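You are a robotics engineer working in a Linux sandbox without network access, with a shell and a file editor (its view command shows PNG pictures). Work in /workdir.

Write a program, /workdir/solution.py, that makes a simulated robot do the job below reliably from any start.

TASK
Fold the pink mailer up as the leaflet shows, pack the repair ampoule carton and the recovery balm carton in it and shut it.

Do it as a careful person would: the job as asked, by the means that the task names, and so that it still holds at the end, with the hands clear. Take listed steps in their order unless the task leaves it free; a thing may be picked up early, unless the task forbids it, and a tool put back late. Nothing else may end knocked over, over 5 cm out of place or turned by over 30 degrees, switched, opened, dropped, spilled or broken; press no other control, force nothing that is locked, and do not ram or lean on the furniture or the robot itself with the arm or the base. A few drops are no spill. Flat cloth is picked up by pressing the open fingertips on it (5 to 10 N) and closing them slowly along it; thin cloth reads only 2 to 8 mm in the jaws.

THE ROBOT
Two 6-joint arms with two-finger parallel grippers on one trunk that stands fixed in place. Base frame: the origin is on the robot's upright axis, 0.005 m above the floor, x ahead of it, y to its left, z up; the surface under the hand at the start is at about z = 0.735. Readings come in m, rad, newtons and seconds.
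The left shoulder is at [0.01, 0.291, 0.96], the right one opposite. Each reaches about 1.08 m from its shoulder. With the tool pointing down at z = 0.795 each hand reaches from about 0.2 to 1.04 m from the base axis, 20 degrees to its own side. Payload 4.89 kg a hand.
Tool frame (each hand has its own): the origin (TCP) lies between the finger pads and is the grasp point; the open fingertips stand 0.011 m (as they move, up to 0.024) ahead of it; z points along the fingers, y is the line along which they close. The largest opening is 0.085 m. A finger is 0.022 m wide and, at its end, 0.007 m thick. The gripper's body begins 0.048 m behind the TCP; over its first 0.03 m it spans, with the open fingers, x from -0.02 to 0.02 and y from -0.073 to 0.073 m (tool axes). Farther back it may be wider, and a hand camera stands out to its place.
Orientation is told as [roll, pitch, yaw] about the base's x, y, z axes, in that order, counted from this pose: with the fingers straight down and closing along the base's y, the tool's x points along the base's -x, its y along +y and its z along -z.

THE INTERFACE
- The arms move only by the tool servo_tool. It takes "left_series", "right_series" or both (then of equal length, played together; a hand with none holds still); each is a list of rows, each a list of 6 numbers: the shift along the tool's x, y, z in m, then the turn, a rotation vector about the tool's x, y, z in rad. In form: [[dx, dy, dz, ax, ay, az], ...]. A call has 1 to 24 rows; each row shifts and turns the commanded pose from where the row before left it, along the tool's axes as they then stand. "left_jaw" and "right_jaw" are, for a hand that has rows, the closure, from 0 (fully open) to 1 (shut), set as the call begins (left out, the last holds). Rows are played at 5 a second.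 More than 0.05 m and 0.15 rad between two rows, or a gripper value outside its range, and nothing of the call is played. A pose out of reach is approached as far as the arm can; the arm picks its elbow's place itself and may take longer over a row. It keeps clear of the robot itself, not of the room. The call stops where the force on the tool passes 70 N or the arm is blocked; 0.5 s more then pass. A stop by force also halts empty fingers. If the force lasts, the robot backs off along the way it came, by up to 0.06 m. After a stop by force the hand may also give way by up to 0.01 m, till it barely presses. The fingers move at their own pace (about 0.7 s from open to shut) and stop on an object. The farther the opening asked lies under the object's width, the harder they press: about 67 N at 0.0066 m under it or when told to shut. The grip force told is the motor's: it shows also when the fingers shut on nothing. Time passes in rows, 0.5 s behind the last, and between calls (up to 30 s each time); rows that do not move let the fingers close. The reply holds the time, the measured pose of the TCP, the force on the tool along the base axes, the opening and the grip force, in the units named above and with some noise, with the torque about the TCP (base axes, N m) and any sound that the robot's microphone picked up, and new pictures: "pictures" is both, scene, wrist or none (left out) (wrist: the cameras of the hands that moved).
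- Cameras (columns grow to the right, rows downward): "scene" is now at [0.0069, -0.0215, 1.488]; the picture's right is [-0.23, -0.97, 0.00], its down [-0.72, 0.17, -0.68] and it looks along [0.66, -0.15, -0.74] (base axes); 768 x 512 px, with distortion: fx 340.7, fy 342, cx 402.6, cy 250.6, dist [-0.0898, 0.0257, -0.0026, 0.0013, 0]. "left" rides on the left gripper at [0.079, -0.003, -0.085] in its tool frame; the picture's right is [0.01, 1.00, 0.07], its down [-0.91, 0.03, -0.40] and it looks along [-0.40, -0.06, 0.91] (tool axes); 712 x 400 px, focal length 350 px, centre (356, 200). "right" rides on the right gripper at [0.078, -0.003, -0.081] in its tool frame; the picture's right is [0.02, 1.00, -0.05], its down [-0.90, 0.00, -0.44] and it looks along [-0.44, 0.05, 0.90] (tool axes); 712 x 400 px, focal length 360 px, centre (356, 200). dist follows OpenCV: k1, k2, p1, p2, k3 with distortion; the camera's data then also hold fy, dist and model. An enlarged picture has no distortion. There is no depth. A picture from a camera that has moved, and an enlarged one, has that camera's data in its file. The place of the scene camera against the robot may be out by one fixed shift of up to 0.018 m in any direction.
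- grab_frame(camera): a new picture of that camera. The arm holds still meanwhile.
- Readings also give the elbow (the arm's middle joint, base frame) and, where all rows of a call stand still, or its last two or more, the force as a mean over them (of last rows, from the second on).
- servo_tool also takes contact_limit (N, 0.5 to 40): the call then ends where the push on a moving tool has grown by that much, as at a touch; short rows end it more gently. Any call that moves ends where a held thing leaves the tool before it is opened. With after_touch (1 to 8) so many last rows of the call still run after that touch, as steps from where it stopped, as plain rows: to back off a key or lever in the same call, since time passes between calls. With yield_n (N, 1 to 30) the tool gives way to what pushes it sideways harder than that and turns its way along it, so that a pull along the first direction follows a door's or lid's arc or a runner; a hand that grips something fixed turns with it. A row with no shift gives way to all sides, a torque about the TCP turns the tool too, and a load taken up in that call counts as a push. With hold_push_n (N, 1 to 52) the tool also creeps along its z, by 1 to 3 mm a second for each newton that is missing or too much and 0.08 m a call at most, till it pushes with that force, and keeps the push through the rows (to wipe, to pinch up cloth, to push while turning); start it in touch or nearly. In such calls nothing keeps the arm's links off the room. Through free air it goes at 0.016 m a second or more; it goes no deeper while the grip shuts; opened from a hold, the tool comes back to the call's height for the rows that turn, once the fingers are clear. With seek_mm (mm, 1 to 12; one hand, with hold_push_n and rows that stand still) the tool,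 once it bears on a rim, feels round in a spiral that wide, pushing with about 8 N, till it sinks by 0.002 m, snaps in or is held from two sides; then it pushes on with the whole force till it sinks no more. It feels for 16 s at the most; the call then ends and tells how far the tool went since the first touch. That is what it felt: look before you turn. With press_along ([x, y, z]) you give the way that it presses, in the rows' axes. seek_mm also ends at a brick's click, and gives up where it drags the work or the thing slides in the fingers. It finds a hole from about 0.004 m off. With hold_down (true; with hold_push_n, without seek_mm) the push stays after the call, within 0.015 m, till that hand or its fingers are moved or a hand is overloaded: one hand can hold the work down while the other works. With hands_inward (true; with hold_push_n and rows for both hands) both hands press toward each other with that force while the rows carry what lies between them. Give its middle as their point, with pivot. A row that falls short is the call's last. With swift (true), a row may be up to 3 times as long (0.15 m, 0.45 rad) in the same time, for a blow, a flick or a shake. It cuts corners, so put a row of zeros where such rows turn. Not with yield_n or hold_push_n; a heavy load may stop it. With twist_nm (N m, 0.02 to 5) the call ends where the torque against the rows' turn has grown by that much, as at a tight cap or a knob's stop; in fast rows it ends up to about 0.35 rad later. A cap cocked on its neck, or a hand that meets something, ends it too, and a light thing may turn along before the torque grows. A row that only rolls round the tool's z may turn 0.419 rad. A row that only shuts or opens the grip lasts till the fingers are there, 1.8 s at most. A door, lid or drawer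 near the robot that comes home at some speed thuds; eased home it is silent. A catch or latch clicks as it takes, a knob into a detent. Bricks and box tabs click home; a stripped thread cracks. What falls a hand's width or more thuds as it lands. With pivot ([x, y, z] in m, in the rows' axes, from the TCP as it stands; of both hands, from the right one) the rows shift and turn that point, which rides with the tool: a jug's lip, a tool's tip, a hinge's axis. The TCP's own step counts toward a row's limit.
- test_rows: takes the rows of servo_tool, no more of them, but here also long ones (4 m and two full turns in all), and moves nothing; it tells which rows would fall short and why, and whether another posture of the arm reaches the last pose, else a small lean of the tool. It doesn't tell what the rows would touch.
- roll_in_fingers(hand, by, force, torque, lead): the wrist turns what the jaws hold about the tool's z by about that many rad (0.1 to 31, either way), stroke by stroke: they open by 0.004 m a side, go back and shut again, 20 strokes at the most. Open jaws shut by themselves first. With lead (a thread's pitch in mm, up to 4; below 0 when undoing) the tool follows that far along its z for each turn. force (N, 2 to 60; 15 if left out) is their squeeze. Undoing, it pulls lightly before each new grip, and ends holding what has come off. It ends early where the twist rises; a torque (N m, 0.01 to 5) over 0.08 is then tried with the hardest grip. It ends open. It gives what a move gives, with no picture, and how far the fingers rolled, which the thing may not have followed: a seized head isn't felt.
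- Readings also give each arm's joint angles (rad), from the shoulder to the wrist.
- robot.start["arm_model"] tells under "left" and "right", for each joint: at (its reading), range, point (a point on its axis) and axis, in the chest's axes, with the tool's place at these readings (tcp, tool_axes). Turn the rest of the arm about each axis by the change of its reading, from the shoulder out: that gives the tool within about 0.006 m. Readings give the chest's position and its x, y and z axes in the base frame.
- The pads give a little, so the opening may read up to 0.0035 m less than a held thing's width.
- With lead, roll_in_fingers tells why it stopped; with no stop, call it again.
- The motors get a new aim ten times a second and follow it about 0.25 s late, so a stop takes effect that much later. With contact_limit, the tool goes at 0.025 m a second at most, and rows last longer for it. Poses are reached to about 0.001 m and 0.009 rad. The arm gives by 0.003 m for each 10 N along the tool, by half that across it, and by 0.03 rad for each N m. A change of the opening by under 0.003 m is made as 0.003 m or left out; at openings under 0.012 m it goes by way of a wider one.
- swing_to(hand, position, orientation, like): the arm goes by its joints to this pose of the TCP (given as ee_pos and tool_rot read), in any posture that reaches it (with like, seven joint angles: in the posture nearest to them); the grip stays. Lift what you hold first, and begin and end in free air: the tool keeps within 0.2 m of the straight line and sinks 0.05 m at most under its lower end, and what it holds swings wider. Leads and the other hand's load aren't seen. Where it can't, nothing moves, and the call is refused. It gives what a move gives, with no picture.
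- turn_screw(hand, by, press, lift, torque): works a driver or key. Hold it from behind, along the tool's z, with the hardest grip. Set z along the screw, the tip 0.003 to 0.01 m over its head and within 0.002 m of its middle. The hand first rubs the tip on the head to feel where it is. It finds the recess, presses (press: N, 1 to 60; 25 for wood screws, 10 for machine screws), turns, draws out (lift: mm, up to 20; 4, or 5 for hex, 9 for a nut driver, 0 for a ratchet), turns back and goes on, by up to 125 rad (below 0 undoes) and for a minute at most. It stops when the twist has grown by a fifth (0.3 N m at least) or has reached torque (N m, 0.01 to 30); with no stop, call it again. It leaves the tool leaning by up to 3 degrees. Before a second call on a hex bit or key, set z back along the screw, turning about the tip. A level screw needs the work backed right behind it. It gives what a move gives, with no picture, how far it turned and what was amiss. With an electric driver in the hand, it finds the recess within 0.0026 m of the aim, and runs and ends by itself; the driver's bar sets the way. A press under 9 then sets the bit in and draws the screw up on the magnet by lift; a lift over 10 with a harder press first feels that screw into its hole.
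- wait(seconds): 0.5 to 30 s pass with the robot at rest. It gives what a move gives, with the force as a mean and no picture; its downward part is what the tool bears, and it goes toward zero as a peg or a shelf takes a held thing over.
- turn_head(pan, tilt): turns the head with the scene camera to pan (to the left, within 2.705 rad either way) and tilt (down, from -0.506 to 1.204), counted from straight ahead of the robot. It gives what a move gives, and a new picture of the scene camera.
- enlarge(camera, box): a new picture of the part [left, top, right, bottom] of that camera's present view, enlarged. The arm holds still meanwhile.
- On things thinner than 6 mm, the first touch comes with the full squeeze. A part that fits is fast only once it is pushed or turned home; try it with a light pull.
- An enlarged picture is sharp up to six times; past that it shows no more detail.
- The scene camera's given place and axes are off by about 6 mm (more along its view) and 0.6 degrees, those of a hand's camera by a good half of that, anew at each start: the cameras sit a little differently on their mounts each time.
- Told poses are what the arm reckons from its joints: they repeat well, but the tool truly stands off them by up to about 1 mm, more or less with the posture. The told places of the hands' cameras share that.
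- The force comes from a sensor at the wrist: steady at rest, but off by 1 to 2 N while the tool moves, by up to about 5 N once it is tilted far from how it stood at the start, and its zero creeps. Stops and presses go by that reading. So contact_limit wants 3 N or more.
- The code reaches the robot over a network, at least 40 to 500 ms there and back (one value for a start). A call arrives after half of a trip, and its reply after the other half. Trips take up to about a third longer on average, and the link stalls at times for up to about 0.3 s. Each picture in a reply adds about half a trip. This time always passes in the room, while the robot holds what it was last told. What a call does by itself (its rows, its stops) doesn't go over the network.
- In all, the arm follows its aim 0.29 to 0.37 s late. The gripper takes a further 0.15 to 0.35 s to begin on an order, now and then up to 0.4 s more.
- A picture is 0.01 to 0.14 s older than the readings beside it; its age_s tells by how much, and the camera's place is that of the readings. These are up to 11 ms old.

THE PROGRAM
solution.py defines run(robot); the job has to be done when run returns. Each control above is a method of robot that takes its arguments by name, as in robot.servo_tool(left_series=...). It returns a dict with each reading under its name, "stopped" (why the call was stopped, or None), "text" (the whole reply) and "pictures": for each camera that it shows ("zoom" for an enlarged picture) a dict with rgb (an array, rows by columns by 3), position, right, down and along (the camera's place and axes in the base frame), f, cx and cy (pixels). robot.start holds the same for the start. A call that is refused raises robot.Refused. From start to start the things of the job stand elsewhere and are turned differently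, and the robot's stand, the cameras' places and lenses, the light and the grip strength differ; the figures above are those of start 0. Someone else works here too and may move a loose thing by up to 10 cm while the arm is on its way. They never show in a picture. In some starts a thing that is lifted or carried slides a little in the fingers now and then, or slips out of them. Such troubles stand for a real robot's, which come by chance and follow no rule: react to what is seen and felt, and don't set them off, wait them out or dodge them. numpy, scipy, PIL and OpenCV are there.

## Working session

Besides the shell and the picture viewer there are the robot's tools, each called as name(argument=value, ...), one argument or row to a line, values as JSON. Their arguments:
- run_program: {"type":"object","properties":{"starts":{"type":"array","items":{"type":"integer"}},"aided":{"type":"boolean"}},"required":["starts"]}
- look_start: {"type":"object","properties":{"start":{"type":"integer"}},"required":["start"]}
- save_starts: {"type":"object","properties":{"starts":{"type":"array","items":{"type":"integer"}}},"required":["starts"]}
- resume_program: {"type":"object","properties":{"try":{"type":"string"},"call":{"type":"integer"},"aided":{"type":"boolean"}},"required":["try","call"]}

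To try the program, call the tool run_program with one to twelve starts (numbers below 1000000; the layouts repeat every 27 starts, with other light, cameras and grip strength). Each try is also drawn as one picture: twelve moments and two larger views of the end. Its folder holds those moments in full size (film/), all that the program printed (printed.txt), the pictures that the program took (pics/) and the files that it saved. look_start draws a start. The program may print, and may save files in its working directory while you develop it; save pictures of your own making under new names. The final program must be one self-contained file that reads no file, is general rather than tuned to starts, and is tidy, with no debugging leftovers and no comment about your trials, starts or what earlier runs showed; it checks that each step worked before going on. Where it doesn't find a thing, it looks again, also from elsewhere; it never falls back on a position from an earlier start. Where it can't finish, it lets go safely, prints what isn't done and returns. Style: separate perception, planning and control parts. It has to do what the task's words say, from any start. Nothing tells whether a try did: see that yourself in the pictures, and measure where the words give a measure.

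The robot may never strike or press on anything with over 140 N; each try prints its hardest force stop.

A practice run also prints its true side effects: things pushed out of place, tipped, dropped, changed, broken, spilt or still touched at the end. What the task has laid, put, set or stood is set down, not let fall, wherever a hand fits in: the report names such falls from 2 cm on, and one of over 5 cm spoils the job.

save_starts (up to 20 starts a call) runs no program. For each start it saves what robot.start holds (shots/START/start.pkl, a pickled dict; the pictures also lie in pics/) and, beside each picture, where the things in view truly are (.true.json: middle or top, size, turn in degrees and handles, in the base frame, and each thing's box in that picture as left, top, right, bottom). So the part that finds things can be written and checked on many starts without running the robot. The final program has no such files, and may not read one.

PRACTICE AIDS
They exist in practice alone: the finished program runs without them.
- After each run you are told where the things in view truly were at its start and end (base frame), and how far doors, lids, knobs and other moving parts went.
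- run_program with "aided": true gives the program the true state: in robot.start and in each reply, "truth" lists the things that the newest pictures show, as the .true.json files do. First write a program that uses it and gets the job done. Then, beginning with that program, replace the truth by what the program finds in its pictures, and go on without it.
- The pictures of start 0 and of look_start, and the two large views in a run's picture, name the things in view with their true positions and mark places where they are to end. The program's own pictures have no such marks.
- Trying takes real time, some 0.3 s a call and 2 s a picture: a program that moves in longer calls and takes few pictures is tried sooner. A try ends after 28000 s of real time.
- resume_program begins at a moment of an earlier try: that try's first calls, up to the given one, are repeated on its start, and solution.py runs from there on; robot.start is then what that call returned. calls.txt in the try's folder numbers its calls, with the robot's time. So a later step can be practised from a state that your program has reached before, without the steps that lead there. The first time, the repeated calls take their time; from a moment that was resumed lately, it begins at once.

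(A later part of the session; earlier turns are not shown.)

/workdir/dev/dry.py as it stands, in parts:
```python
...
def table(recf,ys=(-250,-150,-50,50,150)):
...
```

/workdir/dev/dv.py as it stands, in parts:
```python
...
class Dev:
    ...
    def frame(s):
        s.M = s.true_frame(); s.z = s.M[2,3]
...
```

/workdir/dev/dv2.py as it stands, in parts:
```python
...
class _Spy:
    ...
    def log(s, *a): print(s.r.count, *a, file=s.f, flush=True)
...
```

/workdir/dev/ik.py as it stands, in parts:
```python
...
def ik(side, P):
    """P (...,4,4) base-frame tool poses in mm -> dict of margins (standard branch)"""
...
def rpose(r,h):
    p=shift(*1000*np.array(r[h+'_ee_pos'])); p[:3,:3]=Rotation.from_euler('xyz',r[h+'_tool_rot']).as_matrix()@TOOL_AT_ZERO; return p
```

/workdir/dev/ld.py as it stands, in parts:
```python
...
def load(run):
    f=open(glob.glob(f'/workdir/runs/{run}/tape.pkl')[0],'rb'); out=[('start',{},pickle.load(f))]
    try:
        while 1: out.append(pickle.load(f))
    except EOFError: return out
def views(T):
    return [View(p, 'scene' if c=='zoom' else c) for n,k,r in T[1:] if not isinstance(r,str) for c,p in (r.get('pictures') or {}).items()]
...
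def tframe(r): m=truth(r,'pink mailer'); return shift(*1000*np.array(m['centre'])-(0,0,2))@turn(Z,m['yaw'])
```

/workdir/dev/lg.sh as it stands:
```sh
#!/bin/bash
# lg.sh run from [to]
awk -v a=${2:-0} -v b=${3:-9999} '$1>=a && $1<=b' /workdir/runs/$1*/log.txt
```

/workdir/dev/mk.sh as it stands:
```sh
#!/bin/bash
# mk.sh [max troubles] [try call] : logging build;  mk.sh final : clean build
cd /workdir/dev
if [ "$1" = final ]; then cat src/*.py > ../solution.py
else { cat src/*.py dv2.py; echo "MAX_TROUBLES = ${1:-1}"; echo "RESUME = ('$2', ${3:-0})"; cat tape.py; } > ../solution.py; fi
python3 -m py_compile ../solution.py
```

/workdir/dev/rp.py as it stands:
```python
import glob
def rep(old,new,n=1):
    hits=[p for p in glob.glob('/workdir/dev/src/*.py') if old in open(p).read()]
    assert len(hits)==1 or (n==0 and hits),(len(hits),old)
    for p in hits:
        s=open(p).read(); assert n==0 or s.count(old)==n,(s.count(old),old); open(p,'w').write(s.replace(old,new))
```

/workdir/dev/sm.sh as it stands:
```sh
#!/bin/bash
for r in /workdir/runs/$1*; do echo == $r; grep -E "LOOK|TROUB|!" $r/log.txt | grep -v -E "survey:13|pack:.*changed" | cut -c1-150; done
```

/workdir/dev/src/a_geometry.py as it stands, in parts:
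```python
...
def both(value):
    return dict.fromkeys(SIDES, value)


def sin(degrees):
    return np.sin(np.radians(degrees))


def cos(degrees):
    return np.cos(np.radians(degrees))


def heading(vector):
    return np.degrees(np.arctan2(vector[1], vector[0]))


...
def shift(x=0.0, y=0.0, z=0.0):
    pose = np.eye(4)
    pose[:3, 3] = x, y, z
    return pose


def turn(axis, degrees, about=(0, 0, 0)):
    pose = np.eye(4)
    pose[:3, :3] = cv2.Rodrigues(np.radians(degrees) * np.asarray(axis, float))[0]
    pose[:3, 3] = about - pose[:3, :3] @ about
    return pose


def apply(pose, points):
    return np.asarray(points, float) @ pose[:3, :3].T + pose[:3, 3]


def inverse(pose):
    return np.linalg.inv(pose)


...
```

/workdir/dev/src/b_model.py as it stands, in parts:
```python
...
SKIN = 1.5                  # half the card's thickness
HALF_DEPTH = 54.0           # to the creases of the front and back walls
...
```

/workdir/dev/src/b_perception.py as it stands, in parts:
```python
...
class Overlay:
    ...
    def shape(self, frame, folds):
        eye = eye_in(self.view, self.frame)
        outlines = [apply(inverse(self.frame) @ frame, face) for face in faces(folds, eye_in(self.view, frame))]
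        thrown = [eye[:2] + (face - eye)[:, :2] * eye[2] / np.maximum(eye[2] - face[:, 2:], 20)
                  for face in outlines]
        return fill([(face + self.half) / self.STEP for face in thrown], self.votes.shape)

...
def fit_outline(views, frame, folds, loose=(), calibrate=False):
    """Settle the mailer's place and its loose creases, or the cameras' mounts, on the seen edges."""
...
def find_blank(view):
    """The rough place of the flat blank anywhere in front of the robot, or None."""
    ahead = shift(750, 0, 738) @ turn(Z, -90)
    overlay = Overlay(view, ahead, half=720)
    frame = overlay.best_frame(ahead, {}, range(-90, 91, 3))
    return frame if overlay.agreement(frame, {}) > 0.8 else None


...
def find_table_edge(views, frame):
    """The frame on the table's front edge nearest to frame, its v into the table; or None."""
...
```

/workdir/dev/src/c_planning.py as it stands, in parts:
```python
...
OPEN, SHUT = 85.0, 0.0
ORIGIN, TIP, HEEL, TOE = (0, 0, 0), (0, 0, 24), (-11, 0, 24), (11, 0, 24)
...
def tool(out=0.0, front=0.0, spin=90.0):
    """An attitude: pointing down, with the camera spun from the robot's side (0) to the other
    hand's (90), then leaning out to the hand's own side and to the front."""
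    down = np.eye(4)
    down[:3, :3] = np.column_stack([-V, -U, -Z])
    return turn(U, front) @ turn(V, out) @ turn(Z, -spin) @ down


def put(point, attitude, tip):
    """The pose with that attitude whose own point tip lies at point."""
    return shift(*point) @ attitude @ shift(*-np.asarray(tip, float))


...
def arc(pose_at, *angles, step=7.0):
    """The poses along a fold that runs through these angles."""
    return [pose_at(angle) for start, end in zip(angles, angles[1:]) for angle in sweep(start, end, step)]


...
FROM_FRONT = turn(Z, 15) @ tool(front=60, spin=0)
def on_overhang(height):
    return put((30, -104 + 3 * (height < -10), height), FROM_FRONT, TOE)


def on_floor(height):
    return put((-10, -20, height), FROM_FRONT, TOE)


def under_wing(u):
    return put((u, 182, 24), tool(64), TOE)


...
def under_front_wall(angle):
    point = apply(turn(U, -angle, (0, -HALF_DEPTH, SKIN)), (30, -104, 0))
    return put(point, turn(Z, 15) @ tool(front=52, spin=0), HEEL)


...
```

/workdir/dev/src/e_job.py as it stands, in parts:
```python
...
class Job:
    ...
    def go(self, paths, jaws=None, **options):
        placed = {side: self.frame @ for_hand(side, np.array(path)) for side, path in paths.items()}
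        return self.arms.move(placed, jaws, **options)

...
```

```bash
cd /workdir/dev; ./lg.sh 038_start1/ 22 42 2>/dev/null || awk '$1>=22' ../runs/038_start1/log.txt; echo; awk '$1>=20' ../runs/038_start11/log.txt | grep -v press_down | cut -c1-140; python3 - <<'E'
from ld import *
for run in ('037_start1','038_start1','038_start11'):
    T=load(run); vs=views(T[:14]); F=find_blank(vs[0]); F[2,3]=tframe(T[2][2])[2,3]-1
    fit=fit_outline(vs[1:6],F,{},calibrate=True)
    for sel in (vs[3:5],vs[1:3]):
        e=find_table_edge(sel,fit.frame); print(run,None if e is None else (round(heading(e[:,0])+90,1),apply(inverse(e),(0,0,0))[:2].round(),apply(inverse(e),fit.frame[:3,3])[1].round()))
E
```

```text
22 press_down:14 l0,0,10 w0 r-1,0,8 w0  @0,1,1 y0.5 
23 lide_to_edge:14 l-2,2,10 w0 r1,1,9 w0  @27,-72,1 y-2.8 
24 lide_to_edge:15 l1,1,1 w0 r1,0,-1 w0  @27,-74,1 y-2.9 
25 park:6 l1,1,1 w0 r1,0,-1 w0  @1,-3,1 y0.5 
26 LOOK   @0,0,1 y0.5
27 se_back_wall:6 l0,2,4 w0 r0,-2,0 w0  @1,0,1 y0.5 
28 se_back_wall:8 l0,2,4 w0 r1,-4,1 w0 FW=-3 @0,-5,27 y0.6 t23 
29 se_back_wall:9 l0,1,4 w0  @0,-6,27 y0.5 t23 
30 se_back_wall:10 r0,-3,-1 w0  @4,-60,1 y-17.6 
31 se_back_wall:11 r0,-2,-1 w0  @4,-60,1 y-17.5 
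32 se_back_wall:12 r0,-2,2 w0  @4,-60,1 y-17.5 t5 
33 press_down:2 r0,-1,2 w0  @4,-60,1 y-17.5 t5 
34 press_down:4 r0,-1,14 w0  @4,-60,1 y-17.5 t4 
35 press_down:14 r-1,-1,21 w0 FW=-7 @4,-60,1 y-17.5 t3 
36 se_back_wall:15 l0,2,4 w0 r0,-1,21 w0  @4,-57,1 y-17.5 t3 
37 se_back_wall:15 l0,1,4 w0 r0,-2,20 w0  @4,-57,1 y-17.4 t3 
38 se_back_wall:15 l0,2,4 w0 r0,-2,20 w0  @4,-57,1 y-17.5 t3 
39 se_back_wall:15 l0,1,4 w0 r0,-2,21 w0  @4,-57,1 y-17.5 t3 
40 se_back_wall:16 l1,2,4 w0 r0,-2,-1 w0 FW=-2 @4,-61,1 y-17.6 
41 park:6 l0,0,1 w0 r1,-1,-1 w0  @4,-61,1 y-17.6 
42 LOOK back:0 lwing:31  @1,1,1 y0.6
42 TROUBLE the back crease stands at 0 degrees

22 lide_to_edge:14 l-2,1,8 w0 r-1,3,9 w0  @22,-60,0 y-20.1 
23 lide_to_edge:15 l-1,0,2 w0 r-2,2,0 w0  @22,-61,0 y-20.1 
24 park:6 l-1,0,1 w0 r-2,0,0 w0  @-4,13,0 y5.8 
25 LOOK   @0,0,0 y0.1
26 lide_to_edge:9 l-1,-1,2 w0 r-2,0,0 w0  @0,0,0 y0.1 
31 lide_to_edge:14 l-2,-1,8 w0 r-2,3,7 w0  @3,-10,0 y-4.5 
32 lide_to_edge:15 l0,0,1 w0 r-2,1,0 w0  @3,-11,0 y-4.5 
33 park:6 l0,-1,1 w0 r-2,1,0 w0  @0,3,0 y1.2 
34 LOOK   @0,0,0 y0.1
35 se_back_wall:6 l-1,-2,5 w0 r-1,0,1 w0  @0,0,0 y0.0 
36 se_back_wall:8 l-1,-2,5 w0 r-1,-1,3 w0 FW=-4 @0,-8,34 y0.0 t27 
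37 se_back_wall:9 l-2,-2,4 w0  @0,-9,34 y0.1 t27 
38 se_back_wall:10 r-1,-1,0 w0  @0,-42,4 y-12.0 t7 
39 se_back_wall:11 r0,0,1 w0  @0,-43,4 y-12.1 t7 
40 se_back_wall:12 r-1,0,5 w0 LWg=4 @0,-43,3 y-12.3 t5 
48 se_back_wall:15 l0,-1,4 w0 r2,-3,26 w0 BW=84 LWg=31 @2,-41,0 y-12.7 
49 se_back_wall:15 l-2,-2,5 w0 r4,-3,26 w0 BW=67 LWg=25 @3,-41,0 y-12.8 
50 se_back_wall:15 l0,-2,5 w0 r3,-4,27 w0 BW=57 LWg=23 @3,-41,0 y-13.0 
51 se_back_wall:15 l-1,-2,4 w0 r3,-4,27 w0  @3,-41,0 y-13.0 
52 se_back_wall:16 l-1,-3,4 w0 r-1,0,0 w0 FW=-9 @3,-42,0 y-13.0 
53 park:6 l0,0,1 w0 r-2,1,0 w0  @3,-42,0 y-13.1 
54 LOOK back:54 lwing:22  @0,0,0 y-0.0
55 e_front_wall:5 l0,-2,2 w0  @0,0,0 y0.0 
56 e_front_wall:6 l-1,-1,2 w0  @0,0,0 y0.0 
61 e_front_wall:8 l-1,-3,25 w0 r1,0,1 w0  @0,1,0 y-0.0 !right hand out of reach: row 10 (row 10: the arm would meet the robot's body; short 
61 TROUBLE the right hand cannot reach its place
037_start1 (np.float64(12.5), array([ -61., -646.]), np.float64(138.0))
037_start1 (np.float64(12.5), array([ -61., -645.]), np.float64(139.0))
038_start1 (np.float64(12.5), array([ -61., -646.]), np.float64(138.0))
038_start1 (np.float64(12.5), array([ -61., -645.]), np.float64(139.0))
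038_start11 (np.float64(13.0), array([   8., -560.]), np.float64(128.0))
038_start11 (np.float64(13.0), array([   8., -560.]), np.float64(128.0))
```

```bash
cd /workdir/dev && python3 - <<'E'
from ik import *
T=load('038_start11'); r=T[61][2]; print([l for l in r['text'].split('\n') if 'reach' in l], len(T[61][1]['right_series']))
for i in (36,61):
    k=ik(1,rpose(T[i][2],'right')); print(i,T[i][2]['right_ee_pos'],{a:np.round(b,2 if a=='q' else 0).tolist() for a,b in k.items()})
E
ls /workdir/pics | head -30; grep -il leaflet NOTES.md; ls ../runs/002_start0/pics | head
```

```text
["right hand out of reach, approached as far as the arm can: row 10 (row 10: the arm would meet the robot's body; short by 0.004 m and 0.0 rad)"] 12
36 [0.5194, 0.04, 0.7567] {'q': [0.61, 1.02, 0.0, 2.07, 4.14, 1.66, 0.05], 'd': 417.0, 'wr1': [368.0, -196.0, 790.0], 'wr2': [296.0, -92.0, 790.0], 'W': [336.0, -63.0, 877.0], 'elb': [353.0, -206.0, 1182.0]}
61 [0.4277, 0.0482, 0.7737] {'q': [0.85, 0.86, 0.0, 2.17, 3.85, 2.01, 0.37], 'd': 382.0, 'wr1': [295.0, -140.0, 849.0], 'wr2': [200.0, -57.0, 849.0], 'W': [245.0, -6.0, 922.0], 'elb': [266.0, -174.0, 1238.0]}
leaf.png
m.png
n.png
starts.png
000_left.json
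000_left.png
000_right.json
000_right.png
000_scene.json
000_scene.png
001_zoom.json
001_zoom.png
002_zoom.json
002_zoom.png
```

```bash
cd /workdir/dev && python3 -c "
import cv2
im=cv2.imread('../pics/leaf.png'); print(im.shape); s=900/im.shape[1]; cv2.imwrite('../pics/m.png',cv2.resize(im,None,fx=s,fy=s,interpolation=cv2.INTER_AREA))"
```

```text
(1536, 1536, 3)
```

View /workdir/pics/m.png

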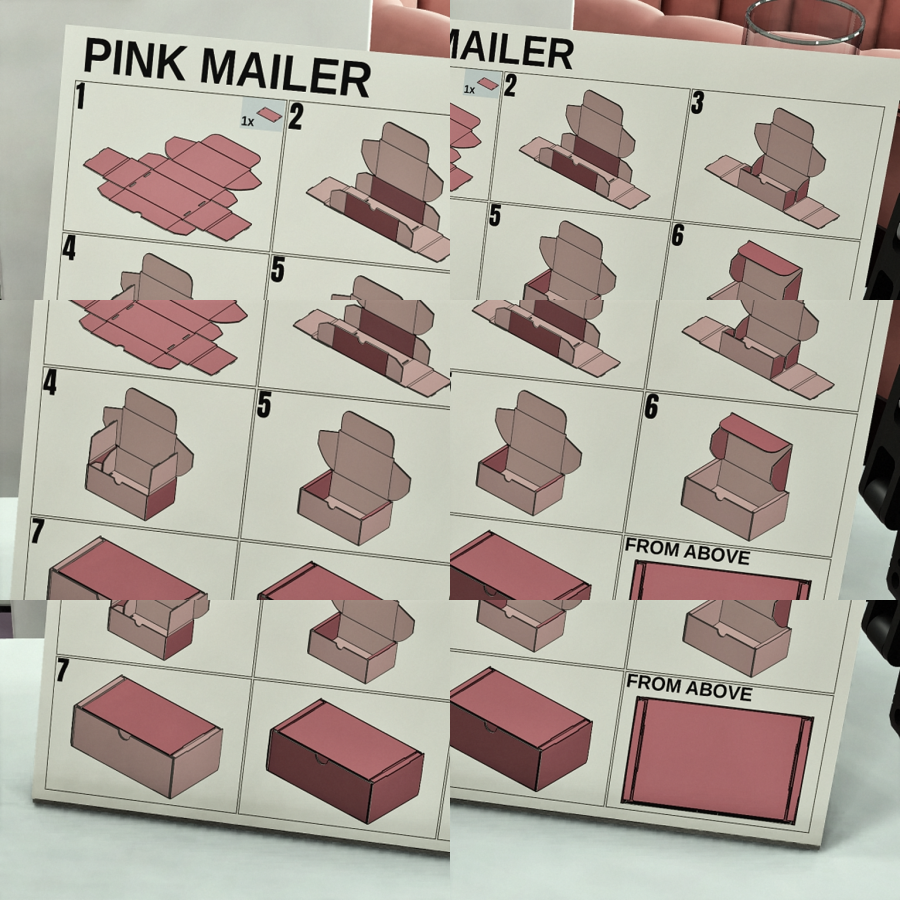

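```bash
cd /workdir/dev && awk '$1>=16 && $1<=42' ../runs/037_start2/log.txt | grep -v press_down | cut -c1-100; python3 - <<'E'
from rp import rep
rep('''def on_overhang(height):
    return put((30, -104 + 3 * (height < -10), height), FROM_FRONT, TOE)''','''def on_overhang(height):
    return put((30, -104, height), FROM_FRONT, TOE)''')
rep('''def under_wing(u):
    return put((u, 182, 24), tool(64), TOE)


def under_lid(angle):
    flat = (68, np.interp(angle, (65, 100), (182, 165)), 0)
    clearance = (0, 13 * sin(angle), max(0, -11 * cos(angle)))
    return put(apply(turn(U, angle, (0, HALF_DEPTH, SKIN)), flat) + clearance, tool(64), TOE)
''','''def behind_back(angle, u, v):
    clearance = (0, 13 * sin(angle), max(0, -11 * cos(angle)))
    return put(apply(turn(U, angle, (0, HALF_DEPTH, SKIN)), (u, v, 0)) + clearance, tool(64), TOE)


def under_tuck(angle):
    """Beyond the wing the blank rests on the fingertip alone, too flat to slide off the table."""
    return behind_back(angle, 60, 246)


def under_lid(angle):
    return behind_back(angle, 68, np.interp(angle, (65, 100), (182, 165)))
''')
rep("turn(Z, 15) @ tool(front=52, spin=0)","turn(Z, 30) @ tool(front=45, spin=0)")
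rep('''            self.go({presser: [on_overhang(110), on_overhang(30)],
                     lifter: [shift(z=90) @ under_wing(150), shift(z=30) @ under_wing(150)]}, both(SHUT))
            self.go({presser: [on_overhang(height) for height in (6, -5, -13)], lifter: under_wing(150)}, step=6)
            self.go({lifter: under_wing(68)}, step=14)
            self.go({presser: [on_overhang(height) for height in (-5, 5, 35)]}, step=6)
            self.go({presser: on_floor(35)})
''','''            beside = shift(55) @ under_tuck(7)
            self.go({presser: [on_overhang(110), on_overhang(30)],
                     lifter: [shift(z=90) @ beside, shift(z=30) @ beside]}, both(SHUT))
            self.go({presser: [on_overhang(6), on_overhang(-10)], lifter: beside}, step=5)
            self.go({lifter: under_tuck(7)}, step=14)
            self.go({presser: on_overhang(5)}, step=3)
            self.go({presser: [on_overhang(30), on_floor(30)]})
''')
rep('''            self.go({lifter: arc(under_lid, 11, *[136, 62] * 3)})
''','''            self.go({lifter: [*arc(under_tuck, 7, 85, 8), under_lid(11), *arc(under_lid, 11, *[136, 62] * 3)]})
''')
rep("under_wing(150)","under_tuck(7)")
rep("under_front_wall(-20)","under_front_wall(-24)")
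rep("arc(under_front_wall, -20,","arc(under_front_wall, -24,")
E
cat > lg.sh <<'E'
#!/bin/bash
# lg.sh run_startS from [to]
d=/workdir/runs/$1; [ -d $d ] || d=$(ls -d $d* | head -1)
awk -v a=${2:-0} -v b=${3:-9999} '$1>=a && $1<=b' $d/log.txt | grep -v -E "press_down:(2|4) " | cut -c1-150
E
./mk.sh 0
```

```text
16 lide_to_edge:9 l0,0,0 w0 r0,-1,0 w0  @0,0,1 y0.2 
20 lide_to_edge:14 l1,2,7 w0 r3,1,5 w0  @-91,-87,1 y3.8 
21 lide_to_edge:15 l0,0,0 w0 r0,-1,-1 w0  @-91,-88,1 y3.7 
22 park:6 l0,0,0 w0 r-1,0,-1 w0  @3,6,1 y0.0 
23 LOOK   @0,0,1 y0.1
24 lide_to_edge:9 l0,1,0 w0 r0,-1,0 w0  @0,0,1 y0.1 
30 lide_to_edge:14 l2,2,8 w0 r3,2,8 w0  @-5,-8,0 y0.2 
31 lide_to_edge:15 l0,0,0 w0 r0,-1,-1 w0  @-5,-9,1 y0.1 
32 park:6 l0,0,0 w0 r0,0,-1 w0  @-2,-3,1 y0.0 
33 LOOK   @0,0,1 y0.1
34 se_back_wall:4 l-1,1,3 w0 r0,-3,-1 w0  @0,0,1 y0.1 
35 se_back_wall:6 l0,-1,4 w0 r0,-4,-1 w0 FW=-3 @0,-7,30 y0.2 t25 
36 se_back_wall:7 r0,-4,-2 w0  @0,-8,30 y0.3 t25 
37 se_back_wall:8 l-1,0,2 w0  @-1,-5,19 y-0.0 t13 
38 se_back_wall:9 l0,0,2 w0  @-1,-5,19 y0.2 t13 
39 se_back_wall:10 l-1,1,10 w0 BW=8 FW=2 L=3 RWg=12 @-2,-4,8 y1.2 t7 
```

run_program(
  starts=[1,11],
  aided=true,
)

```text
start 1: the program ran to its end; ended at 608 s after 249 calls; force stops 0; side effects: none; picture: runs/039_start1/film.png
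truly, at the start (base frame, m): pink mailer middle [0.778, 0.111, 0.744], turned -73.0 degrees; repair ampoule carton middle [0.782, 0.454, 0.752], turned -56.0 degrees; pink mailer inside top [0.782, 0.112, 0.745], turned -73.0 degrees; recovery balm carton middle [0.91, -0.185, 0.752], turned -84.0 degrees; pink mailer left front ear middle [0.666, 0.193, 0.744], turned to -0.0 degrees (shut 90.0, open 0.0); pink mailer left inner wall middle [0.724, 0.294, 0.744], turned to 0.0 degrees (shut 90.0, open 0.0); pink mailer left wall top middle [0.734, 0.262, 0.744], turned to 0.0 degrees (shut 90.0, open 0.0); pink mailer left outer wall middle [0.744, 0.228, 0.744], turned to -0.0 degrees (shut 90.0, open 0.0); pink mailer front wall middle [0.697, 0.086, 0.744], turned to 0.0 degrees (shut 90.0, open 0.0)
truly, at the end (base frame, m): pink mailer middle [0.754, 0.062, 0.744], turned -77.0 degrees; repair ampoule carton middle [0.745, 0.089, 0.755], turned -78.0 degrees; pink mailer inside top [0.758, 0.063, 0.745], turned -77.0 degrees; recovery balm carton middle [0.761, 0.04, 0.755], turned -77.0 degrees; pink mailer left wall top middle [0.735, 0.147, 0.807], turned to 93.3 degrees (shut 90.0, open 0.0); pink mailer right wall top middle [0.773, -0.024, 0.807], turned to 89.1 degrees (shut 90.0, open 0.0); pink mailer left lid wing middle [0.733, 0.139, 0.797], turned to 88.7 degrees (shut 90.0, open 0.0); pink mailer left front ear middle [0.705, 0.141, 0.774], turned to 89.5 degrees (shut 90.0, open 0.0); pink mailer left outer wall middle [0.734, 0.151, 0.775], turned to 89.6 degrees (shut 90.0, open 0.0); pink mailer right lid wing middle [0.767, -0.011, 0.798], turned to 103.4 degrees (shut 90.0, open 0.0); pink mailer right outer wall middle [0.774,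 -0.027, 0.775], turned to 89.6 degrees (shut 90.0, open 0.0); pink mailer left inner wall middle [0.735, 0.144, 0.775], turned to 86.1 degrees (shut 90.0, open 0.0); pink mailer right inner wall middle [0.773, -0.02, 0.776], turned to 90.2 degrees (shut 90.0, open 0.0); pink mailer right back ear middle [0.802, -0.017, 0.773], turned to 89.5 degrees (shut 90.0, open 0.0); pink mailer tuck flap middle [0.705, 0.051, 0.804], turned to 101.1 degrees (shut 90.0, open 0.0); pink mailer lid middle [0.756, 0.062, 0.819], turned to 75.1 degrees (shut 90.0, open 0.0)
truly, parts that move: pink mailer left front ear turns from 90 (shut) to 0 (open) degrees: -0 at the start, -0 to 145.9 on the way, 89.5 at the end; pink mailer left inner wall turns from 90 (shut) to 0 (open) degrees: 0 at the start, 0 to 99.5 on the way, 86.1 at the end; pink mailer left wall top turns from 90 (shut) to 0 (open) degrees: 0 at the start, 0 to 98.7 on the way, 93.3 at the end; pink mailer left outer wall turns from 90 (shut) to 0 (open) degrees: -0 at the start, -0.1 to 92.6 on the way, 89.6 at the end; pink mailer front wall turns from 90 (shut) to 0 (open) degrees: 0 at the start, -3 to 90.1 on the way, 89.5 at the end; pink mailer right wall top turns from 90 (shut) to 0 (open) degrees: 0 at the start, 0 to 98.8 on the way, 89.1 at the end; pink mailer right outer wall turns from 90 (shut) to 0 (open) degrees: -0 at the start, -0 to 93 on the way, 89.6 at the end; pink mailer right inner wall turns from 90 (shut) to 0 (open) degrees: 0 at the start, 0 to 99.2 on the way, 90.2 at the end
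Trouble trying to shut the lid: the lid crease stands at 58 degrees
at call 249

start 11: the program ran to its end; ended at 370 s after 152 calls; force stops 0; side effects: none; picture: runs/039_start11/film.png
truly, at the start (base frame, m): pink mailer middle [0.668, 0.162, 0.75], turned -51.0 degrees; repair ampoule carton middle [0.653, 0.434, 0.758], turned -43.0 degrees; pink mailer inside top [0.671, 0.165, 0.752], turned -51.0 degrees; recovery balm carton middle [0.777, -0.161, 0.758], turned -92.0 degrees; pink mailer left inner wall middle [0.547, 0.311, 0.75], turned to 0.0 degrees (shut 90.0, open 0.0); pink mailer right front ear middle [0.673, 0.023, 0.75], turned to -0.0 degrees (shut 90.0, open 0.0); pink mailer left wall top middle [0.568, 0.284, 0.75], turned to 0.0 degrees (shut 90.0, open 0.0); pink mailer left outer wall middle [0.59, 0.257, 0.75], turned to -0.0 degrees (shut 90.0, open 0.0); pink mailer right inner wall middle [0.788, 0.014, 0.75], turned to 0.0 degrees (shut 90.0, open 0.0); pink mailer right wall top middle [0.767, 0.04, 0.75], turned to 0.0 degrees (shut 90.0, open 0.0); pink mailer left front ear middle [0.532, 0.196, 0.75], turned to -0.0 degrees (shut 90.0, open 0.0); pink mailer left back ear middle [0.663, 0.302, 0.75], turned to 0.0 degrees (shut 90.0, open 0.0); pink mailer right outer wall middle [0.745, 0.067, 0.75], turned to -0.0 degrees (shut 90.0, open 0.0); pink mailer front wall middle [0.601, 0.109, 0.75], turned to 0.0 degrees (shut 90.0, open 0.0); pink mailer left lid wing middle [0.734, 0.349, 0.75], turned to 0.0 degrees (shut 90.0, open 0.0); pink mailer back wall middle [0.734, 0.216, 0.75], turned to -0.0 degrees (shut 90.0, open 0.0)
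truly, at the end (base frame, m): pink mailer middle [0.642, -0.077, 0.75], turned -90.0 degrees; repair ampoule carton middle [0.653, 0.434, 0.758], turned -43.0 degrees; pink mailer inside top [0.646, -0.077, 0.752], turned -90.0 degrees; recovery balm carton middle [0.777, -0.161, 0.758], turned -92.0 degrees; pink mailer right inner wall middle [0.643, -0.244, 0.816], turned to 1.2 degrees (shut 90.0, open 0.0); pink mailer right front ear middle [0.591, -0.168, 0.788], turned to 80.3 degrees (shut 90.0, open 0.0); pink mailer right wall top middle [0.643, -0.219, 0.793], turned to 1.1 degrees (shut 90.0, open 0.0); pink mailer right outer wall middle [0.643, -0.192, 0.77], turned to 39.6 degrees (shut 90.0, open 0.0); pink mailer right back ear middle [0.688, -0.169, 0.787], turned to 78.0 degrees (shut 90.0, open 0.0); pink mailer right lid wing middle [0.748, -0.179, 0.854], turned to -1.3 degrees (shut 90.0, open 0.0); pink mailer front wall middle [0.571, -0.077, 0.776], turned to 56.2 degrees (shut 90.0, open 0.0); pink mailer lid middle [0.746, -0.076, 0.854], turned to -1.0 degrees (shut 90.0, open 0.0); pink mailer tuck flap middle [0.782, -0.076, 0.926], turned to 1.2 degrees (shut 90.0, open 0.0); pink mailer back wall middle [0.71, -0.076, 0.779], turned to 64.5 degrees (shut 90.0, open 0.0); pink mailer left front ear middle [0.589, 0.018, 0.788], turned to 71.4 degrees (shut 90.0, open 0.0); pink mailer left back ear middle [0.687, 0.015, 0.787], turned to 80.2 degrees (shut 90.0, open 0.0)
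truly, parts that move: pink mailer left inner wall turns from 90 (shut) to 0 (open) degrees: 0 at the start, 0 to 6.8 on the way, 1.3 at the end; pink mailer right front ear turns from 90 (shut) to 0 (open) degrees: -0 at the start, -0 to 143.3 on the way, 80.3 at the end; pink mailer left wall top turns from 90 (shut) to 0 (open) degrees: 0 at the start, 0 to 7.8 on the way, 1.3 at the end; pink mailer left outer wall turns from 90 (shut) to 0 (open) degrees: -0 at the start, -0.1 to 93.1 on the way, 45.5 at the end; pink mailer right inner wall turns from 90 (shut) to 0 (open) degrees: 0 at the start, 0 to 7.1 on the way, 1.2 at the end; pink mailer right wall top turns from 90 (shut) to 0 (open) degrees: 0 at the start, 0 to 8 on the way, 1.1 at the end; pink mailer left front ear turns from 90 (shut) to 0 (open) degrees: -0 at the start, -0 to 145.1 on the way, 71.4 at the end; pink mailer left back ear turns from 90 (shut) to 0 (open) degrees: 0 at the start, -1 to 142.3 on the way, 80.2 at the end
Trouble trying to lock the left inner wall: the left outer crease stands at 18 degrees
at call 152
```

```bash
cd /workdir/dev; ./sm.sh 039
```

```text
== /workdir/runs/039_start1
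24 LOOK   @0,0,1 y0.5
45 LOOK back:65 lwing:14 tuck:4  @0,0,1 y0.5
57 LOOK back:58 lid:3 front:50  @0,4,1 y0.5
64 LOOK front:91  @0,1,1 y0.5
79 LOOK back:50 lid:-2 rfrontear:81 rbackear:79  @0,1,1 y0.5
94 LOOK back:51 lfrontear:81 lbackear:79  @0,0,1 y0.4
103 LOOK back:52 louter:43  @0,0,1 y0.5
117 LOOK back:53 router:43  @0,0,1 y0.3
129 k_inner_wall:20 l0,1,1 w14 LIW=99 @-1,2,1 y0.4 !STOP row 5 (left hand): the held thing left the tool; the comman | heard: click, click
140 LOOK back:89 rwing:-3 lfrontear:89 lbackear:89 louter:87 ltop:90 linner:90  @0,1,1 y0.5
150 k_inner_wall:20 r0,0,0 w22 RIW=88 RWT=79 @1,0,1 y-0.5 !STOP row 3 (right hand): the held thing left the tool; the comma
152 k_inner_wall:20 r1,-1,-1 w15 RIW=99 @1,0,1 y-0.3 t1 !STOP row 5 (right hand): the held thing left the tool; the comma | heard: click, click
164 LOOK rfrontear:89 rbackear:89 router:88 rtop:90 rinner:90  @1,0,1 y0.3
184 LOOK   @0,0,1 y0.4
204 LOOK   @0,0,1 y0.8
221 ld_lid_flaps:7 l0,1,4 w0 RWg=165 TF=68 @-4,6,1 y-2.9 !STOP row 19 (right hand): the held thing left the tool; the comm
229 pinch_wing:7 l-2,1,4 w70 LWg=129 @8,2,1 y-1.2 !STOP row 7 (right hand): the held thing left the tool; the comma
240 LOOK lwing:86 rwing:98 tuck:60  @0,0,1 y0.4
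249 LOOK lid:58 tuck:90  @1,1,1 y-0.7
249 TROUBLE the lid crease stands at 58 degrees
== /workdir/runs/039_start11
24 LOOK   @0,0,0 y0.1
33 LOOK   @0,1,0 y0.0
54 LOOK back:64 lwing:16 tuck:4  @0,0,0 y-0.0
66 LOOK back:59 front:53  @0,3,0 y-0.0
73 LOOK front:93  @0,0,0 y0.0
88 LOOK back:49 front:90 rfrontear:90 rbackear:78  @0,0,0 y0.1
103 LOOK back:50 lfrontear:81 lbackear:80  @0,0,0 y-0.1
112 LOOK back:52 louter:43  @0,0,0 y-0.2
126 LOOK back:53 router:42  @0,0,0 y0.2
152 LOOK back:63 louter:18 ltop:50 linner:50  @0,0,0 y0.2
152 TROUBLE the left outer crease stands at 18 degrees
```

```bash
cd /workdir/dev; wc -l src/*.py
```

```text
   71 src/a_geometry.py
   68 src/b_model.py
  318 src/b_perception.py
  259 src/c_planning.py
  111 src/d_control.py
  433 src/e_job.py
 1260 total
```

```bash
cd /workdir/dev; cat src/a_geometry.py src/b_model.py
```

```text
import re
from collections import namedtuple
from contextlib import suppress
from functools import partial

import cv2
import numpy as np
from scipy import ndimage
from scipy.optimize import least_squares
from scipy.spatial.transform import Rotation

# ============================================================================
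# Geometry
# ============================================================================

U, V, Z = np.eye(3)
LEFT, RIGHT = -1, 1
SIDES = (LEFT, RIGHT)
HAND = {LEFT: "left", RIGHT: "right"}


class Failure(Exception):
    """A step that could not be made to work."""


def both(value):
    return dict.fromkeys(SIDES, value)


def sin(degrees):
    return np.sin(np.radians(degrees))


def cos(degrees):
    return np.cos(np.radians(degrees))


def heading(vector):
    return np.degrees(np.arctan2(vector[1], vector[0]))


def wrap(degrees, period=360):
    return (degrees + period / 2) % period - period / 2


def shift(x=0.0, y=0.0, z=0.0):
    pose = np.eye(4)
    pose[:3, 3] = x, y, z
    return pose


def turn(axis, degrees, about=(0, 0, 0)):
    pose = np.eye(4)
    pose[:3, :3] = cv2.Rodrigues(np.radians(degrees) * np.asarray(axis, float))[0]
    pose[:3, 3] = about - pose[:3, :3] @ about
    return pose


def apply(pose, points):
    return np.asarray(points, float) @ pose[:3, :3].T + pose[:3, 3]


def inverse(pose):
    return np.linalg.inv(pose)


def sweep(start, end, step=7.0):
    """Values from just after start up to end, at most step apart."""
    return np.linspace(start, end, int(np.ceil(abs(end - start) / step)) + 1)[1:]


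# ============================================================================
# The mailer
# ============================================================================
# Its frame: the origin on the table under the floor's middle, u to the right, v towards the lid.

SKIN = 1.5                  # half the card's thickness
HALF_DEPTH = 54.0           # to the creases of the front and back walls
HALF_WIDTH = 90.7           # to the creases of the outer walls
WALL = 63.0
RIM = WALL + SKIN
LID = 105.0
EAR_CREASE = 87.5
WING_CREASE = 79.2

Panel = namedtuple("Panel", "parent crease axis outline")


def cut_panels():
    """The flat blank: each panel with the panel it hangs on, its crease and its outline."""
    def panel(parent, crease, axis, outline, mirror=(1, 1)):
        flat = np.array([crease, *outline], float) * mirror
        points = np.column_stack([flat, np.full(len(flat), SKIN)])
        return Panel(parent, points[0], axis, points[1:])

    def whole(half):
        return half + [(-u, v) for u, v in reversed(half)]

    def strip(start, end, half):
        return [(start, -half), (end, -half), (end, half), (start, half)]

    wall = whole([(87.5, 54), (87.5, 117)])
    tuck = whole([(75.5, 222), (75.5, 259), (72.5, 269), (65.5, 276), (56, 278.5)])
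    ear = [(87.5, 56.5), (137.5, 56.5), (137.5, 99.5), (112, 114), (87.5, 116)]
    wing = [(79.2, 118.5), (93, 122), (105, 129), (120, 143), (133.3, 164), (133.3, 196), (79.2, 215)]
    inner = [(160.7, -51), (221.5, -48), (221.5, 48), (160.7, 51)]
    panels = {
        "floor": panel(None, (0, 0), U, strip(-90.7, 90.7, 54)),
        "front": panel("floor", (0, 54), -U, wall, (1, -1)),
        "back": panel("floor", (0, 54), U, wall),
        "lid": panel("back", (0, 117), U, whole([(80.5, 117), (80.5, 222)])),
        "tuck": panel("lid", (0, 222), U, tuck),
    }
    for side, name in HAND.items():
        axis, mirror = -side * V, (side, 1)
        panels.update({
            name + " front ear": panel("front", (87.5, 0), axis, ear, (side, -1)),
            name + " back ear": panel("back", (87.5, 0), axis, ear, mirror),
            name + " wing": panel("lid", (79.2, 0), axis, wing, mirror),
            name + " outer": panel("floor", (90.7, 0), axis, strip(90.7, 153.7, 55), mirror),
            name + " top": panel(name + " outer", (153.7, 0), axis, strip(153.7, 160.7, 51), mirror),
            name + " inner": panel(name + " top", (160.7, 0), axis, inner, mirror),
        })
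    return panels


PANELS = cut_panels()


def faces(folds, eye=None):
    """The panels' outlines with the creases folded by these angles: in mid card, or as an eye sees them."""
    placed, outlines = {None: np.eye(4)}, []
    for name, panel in PANELS.items():
        placed[name] = placed[panel.parent] @ turn(panel.axis, folds.get(name, 0), panel.crease)
        towards = 0 if eye is None else np.sign(apply(inverse(placed[name]), eye)[2])
        outlines.append(apply(placed[name], panel.outline + towards * SKIN * Z))
    return outlines
```

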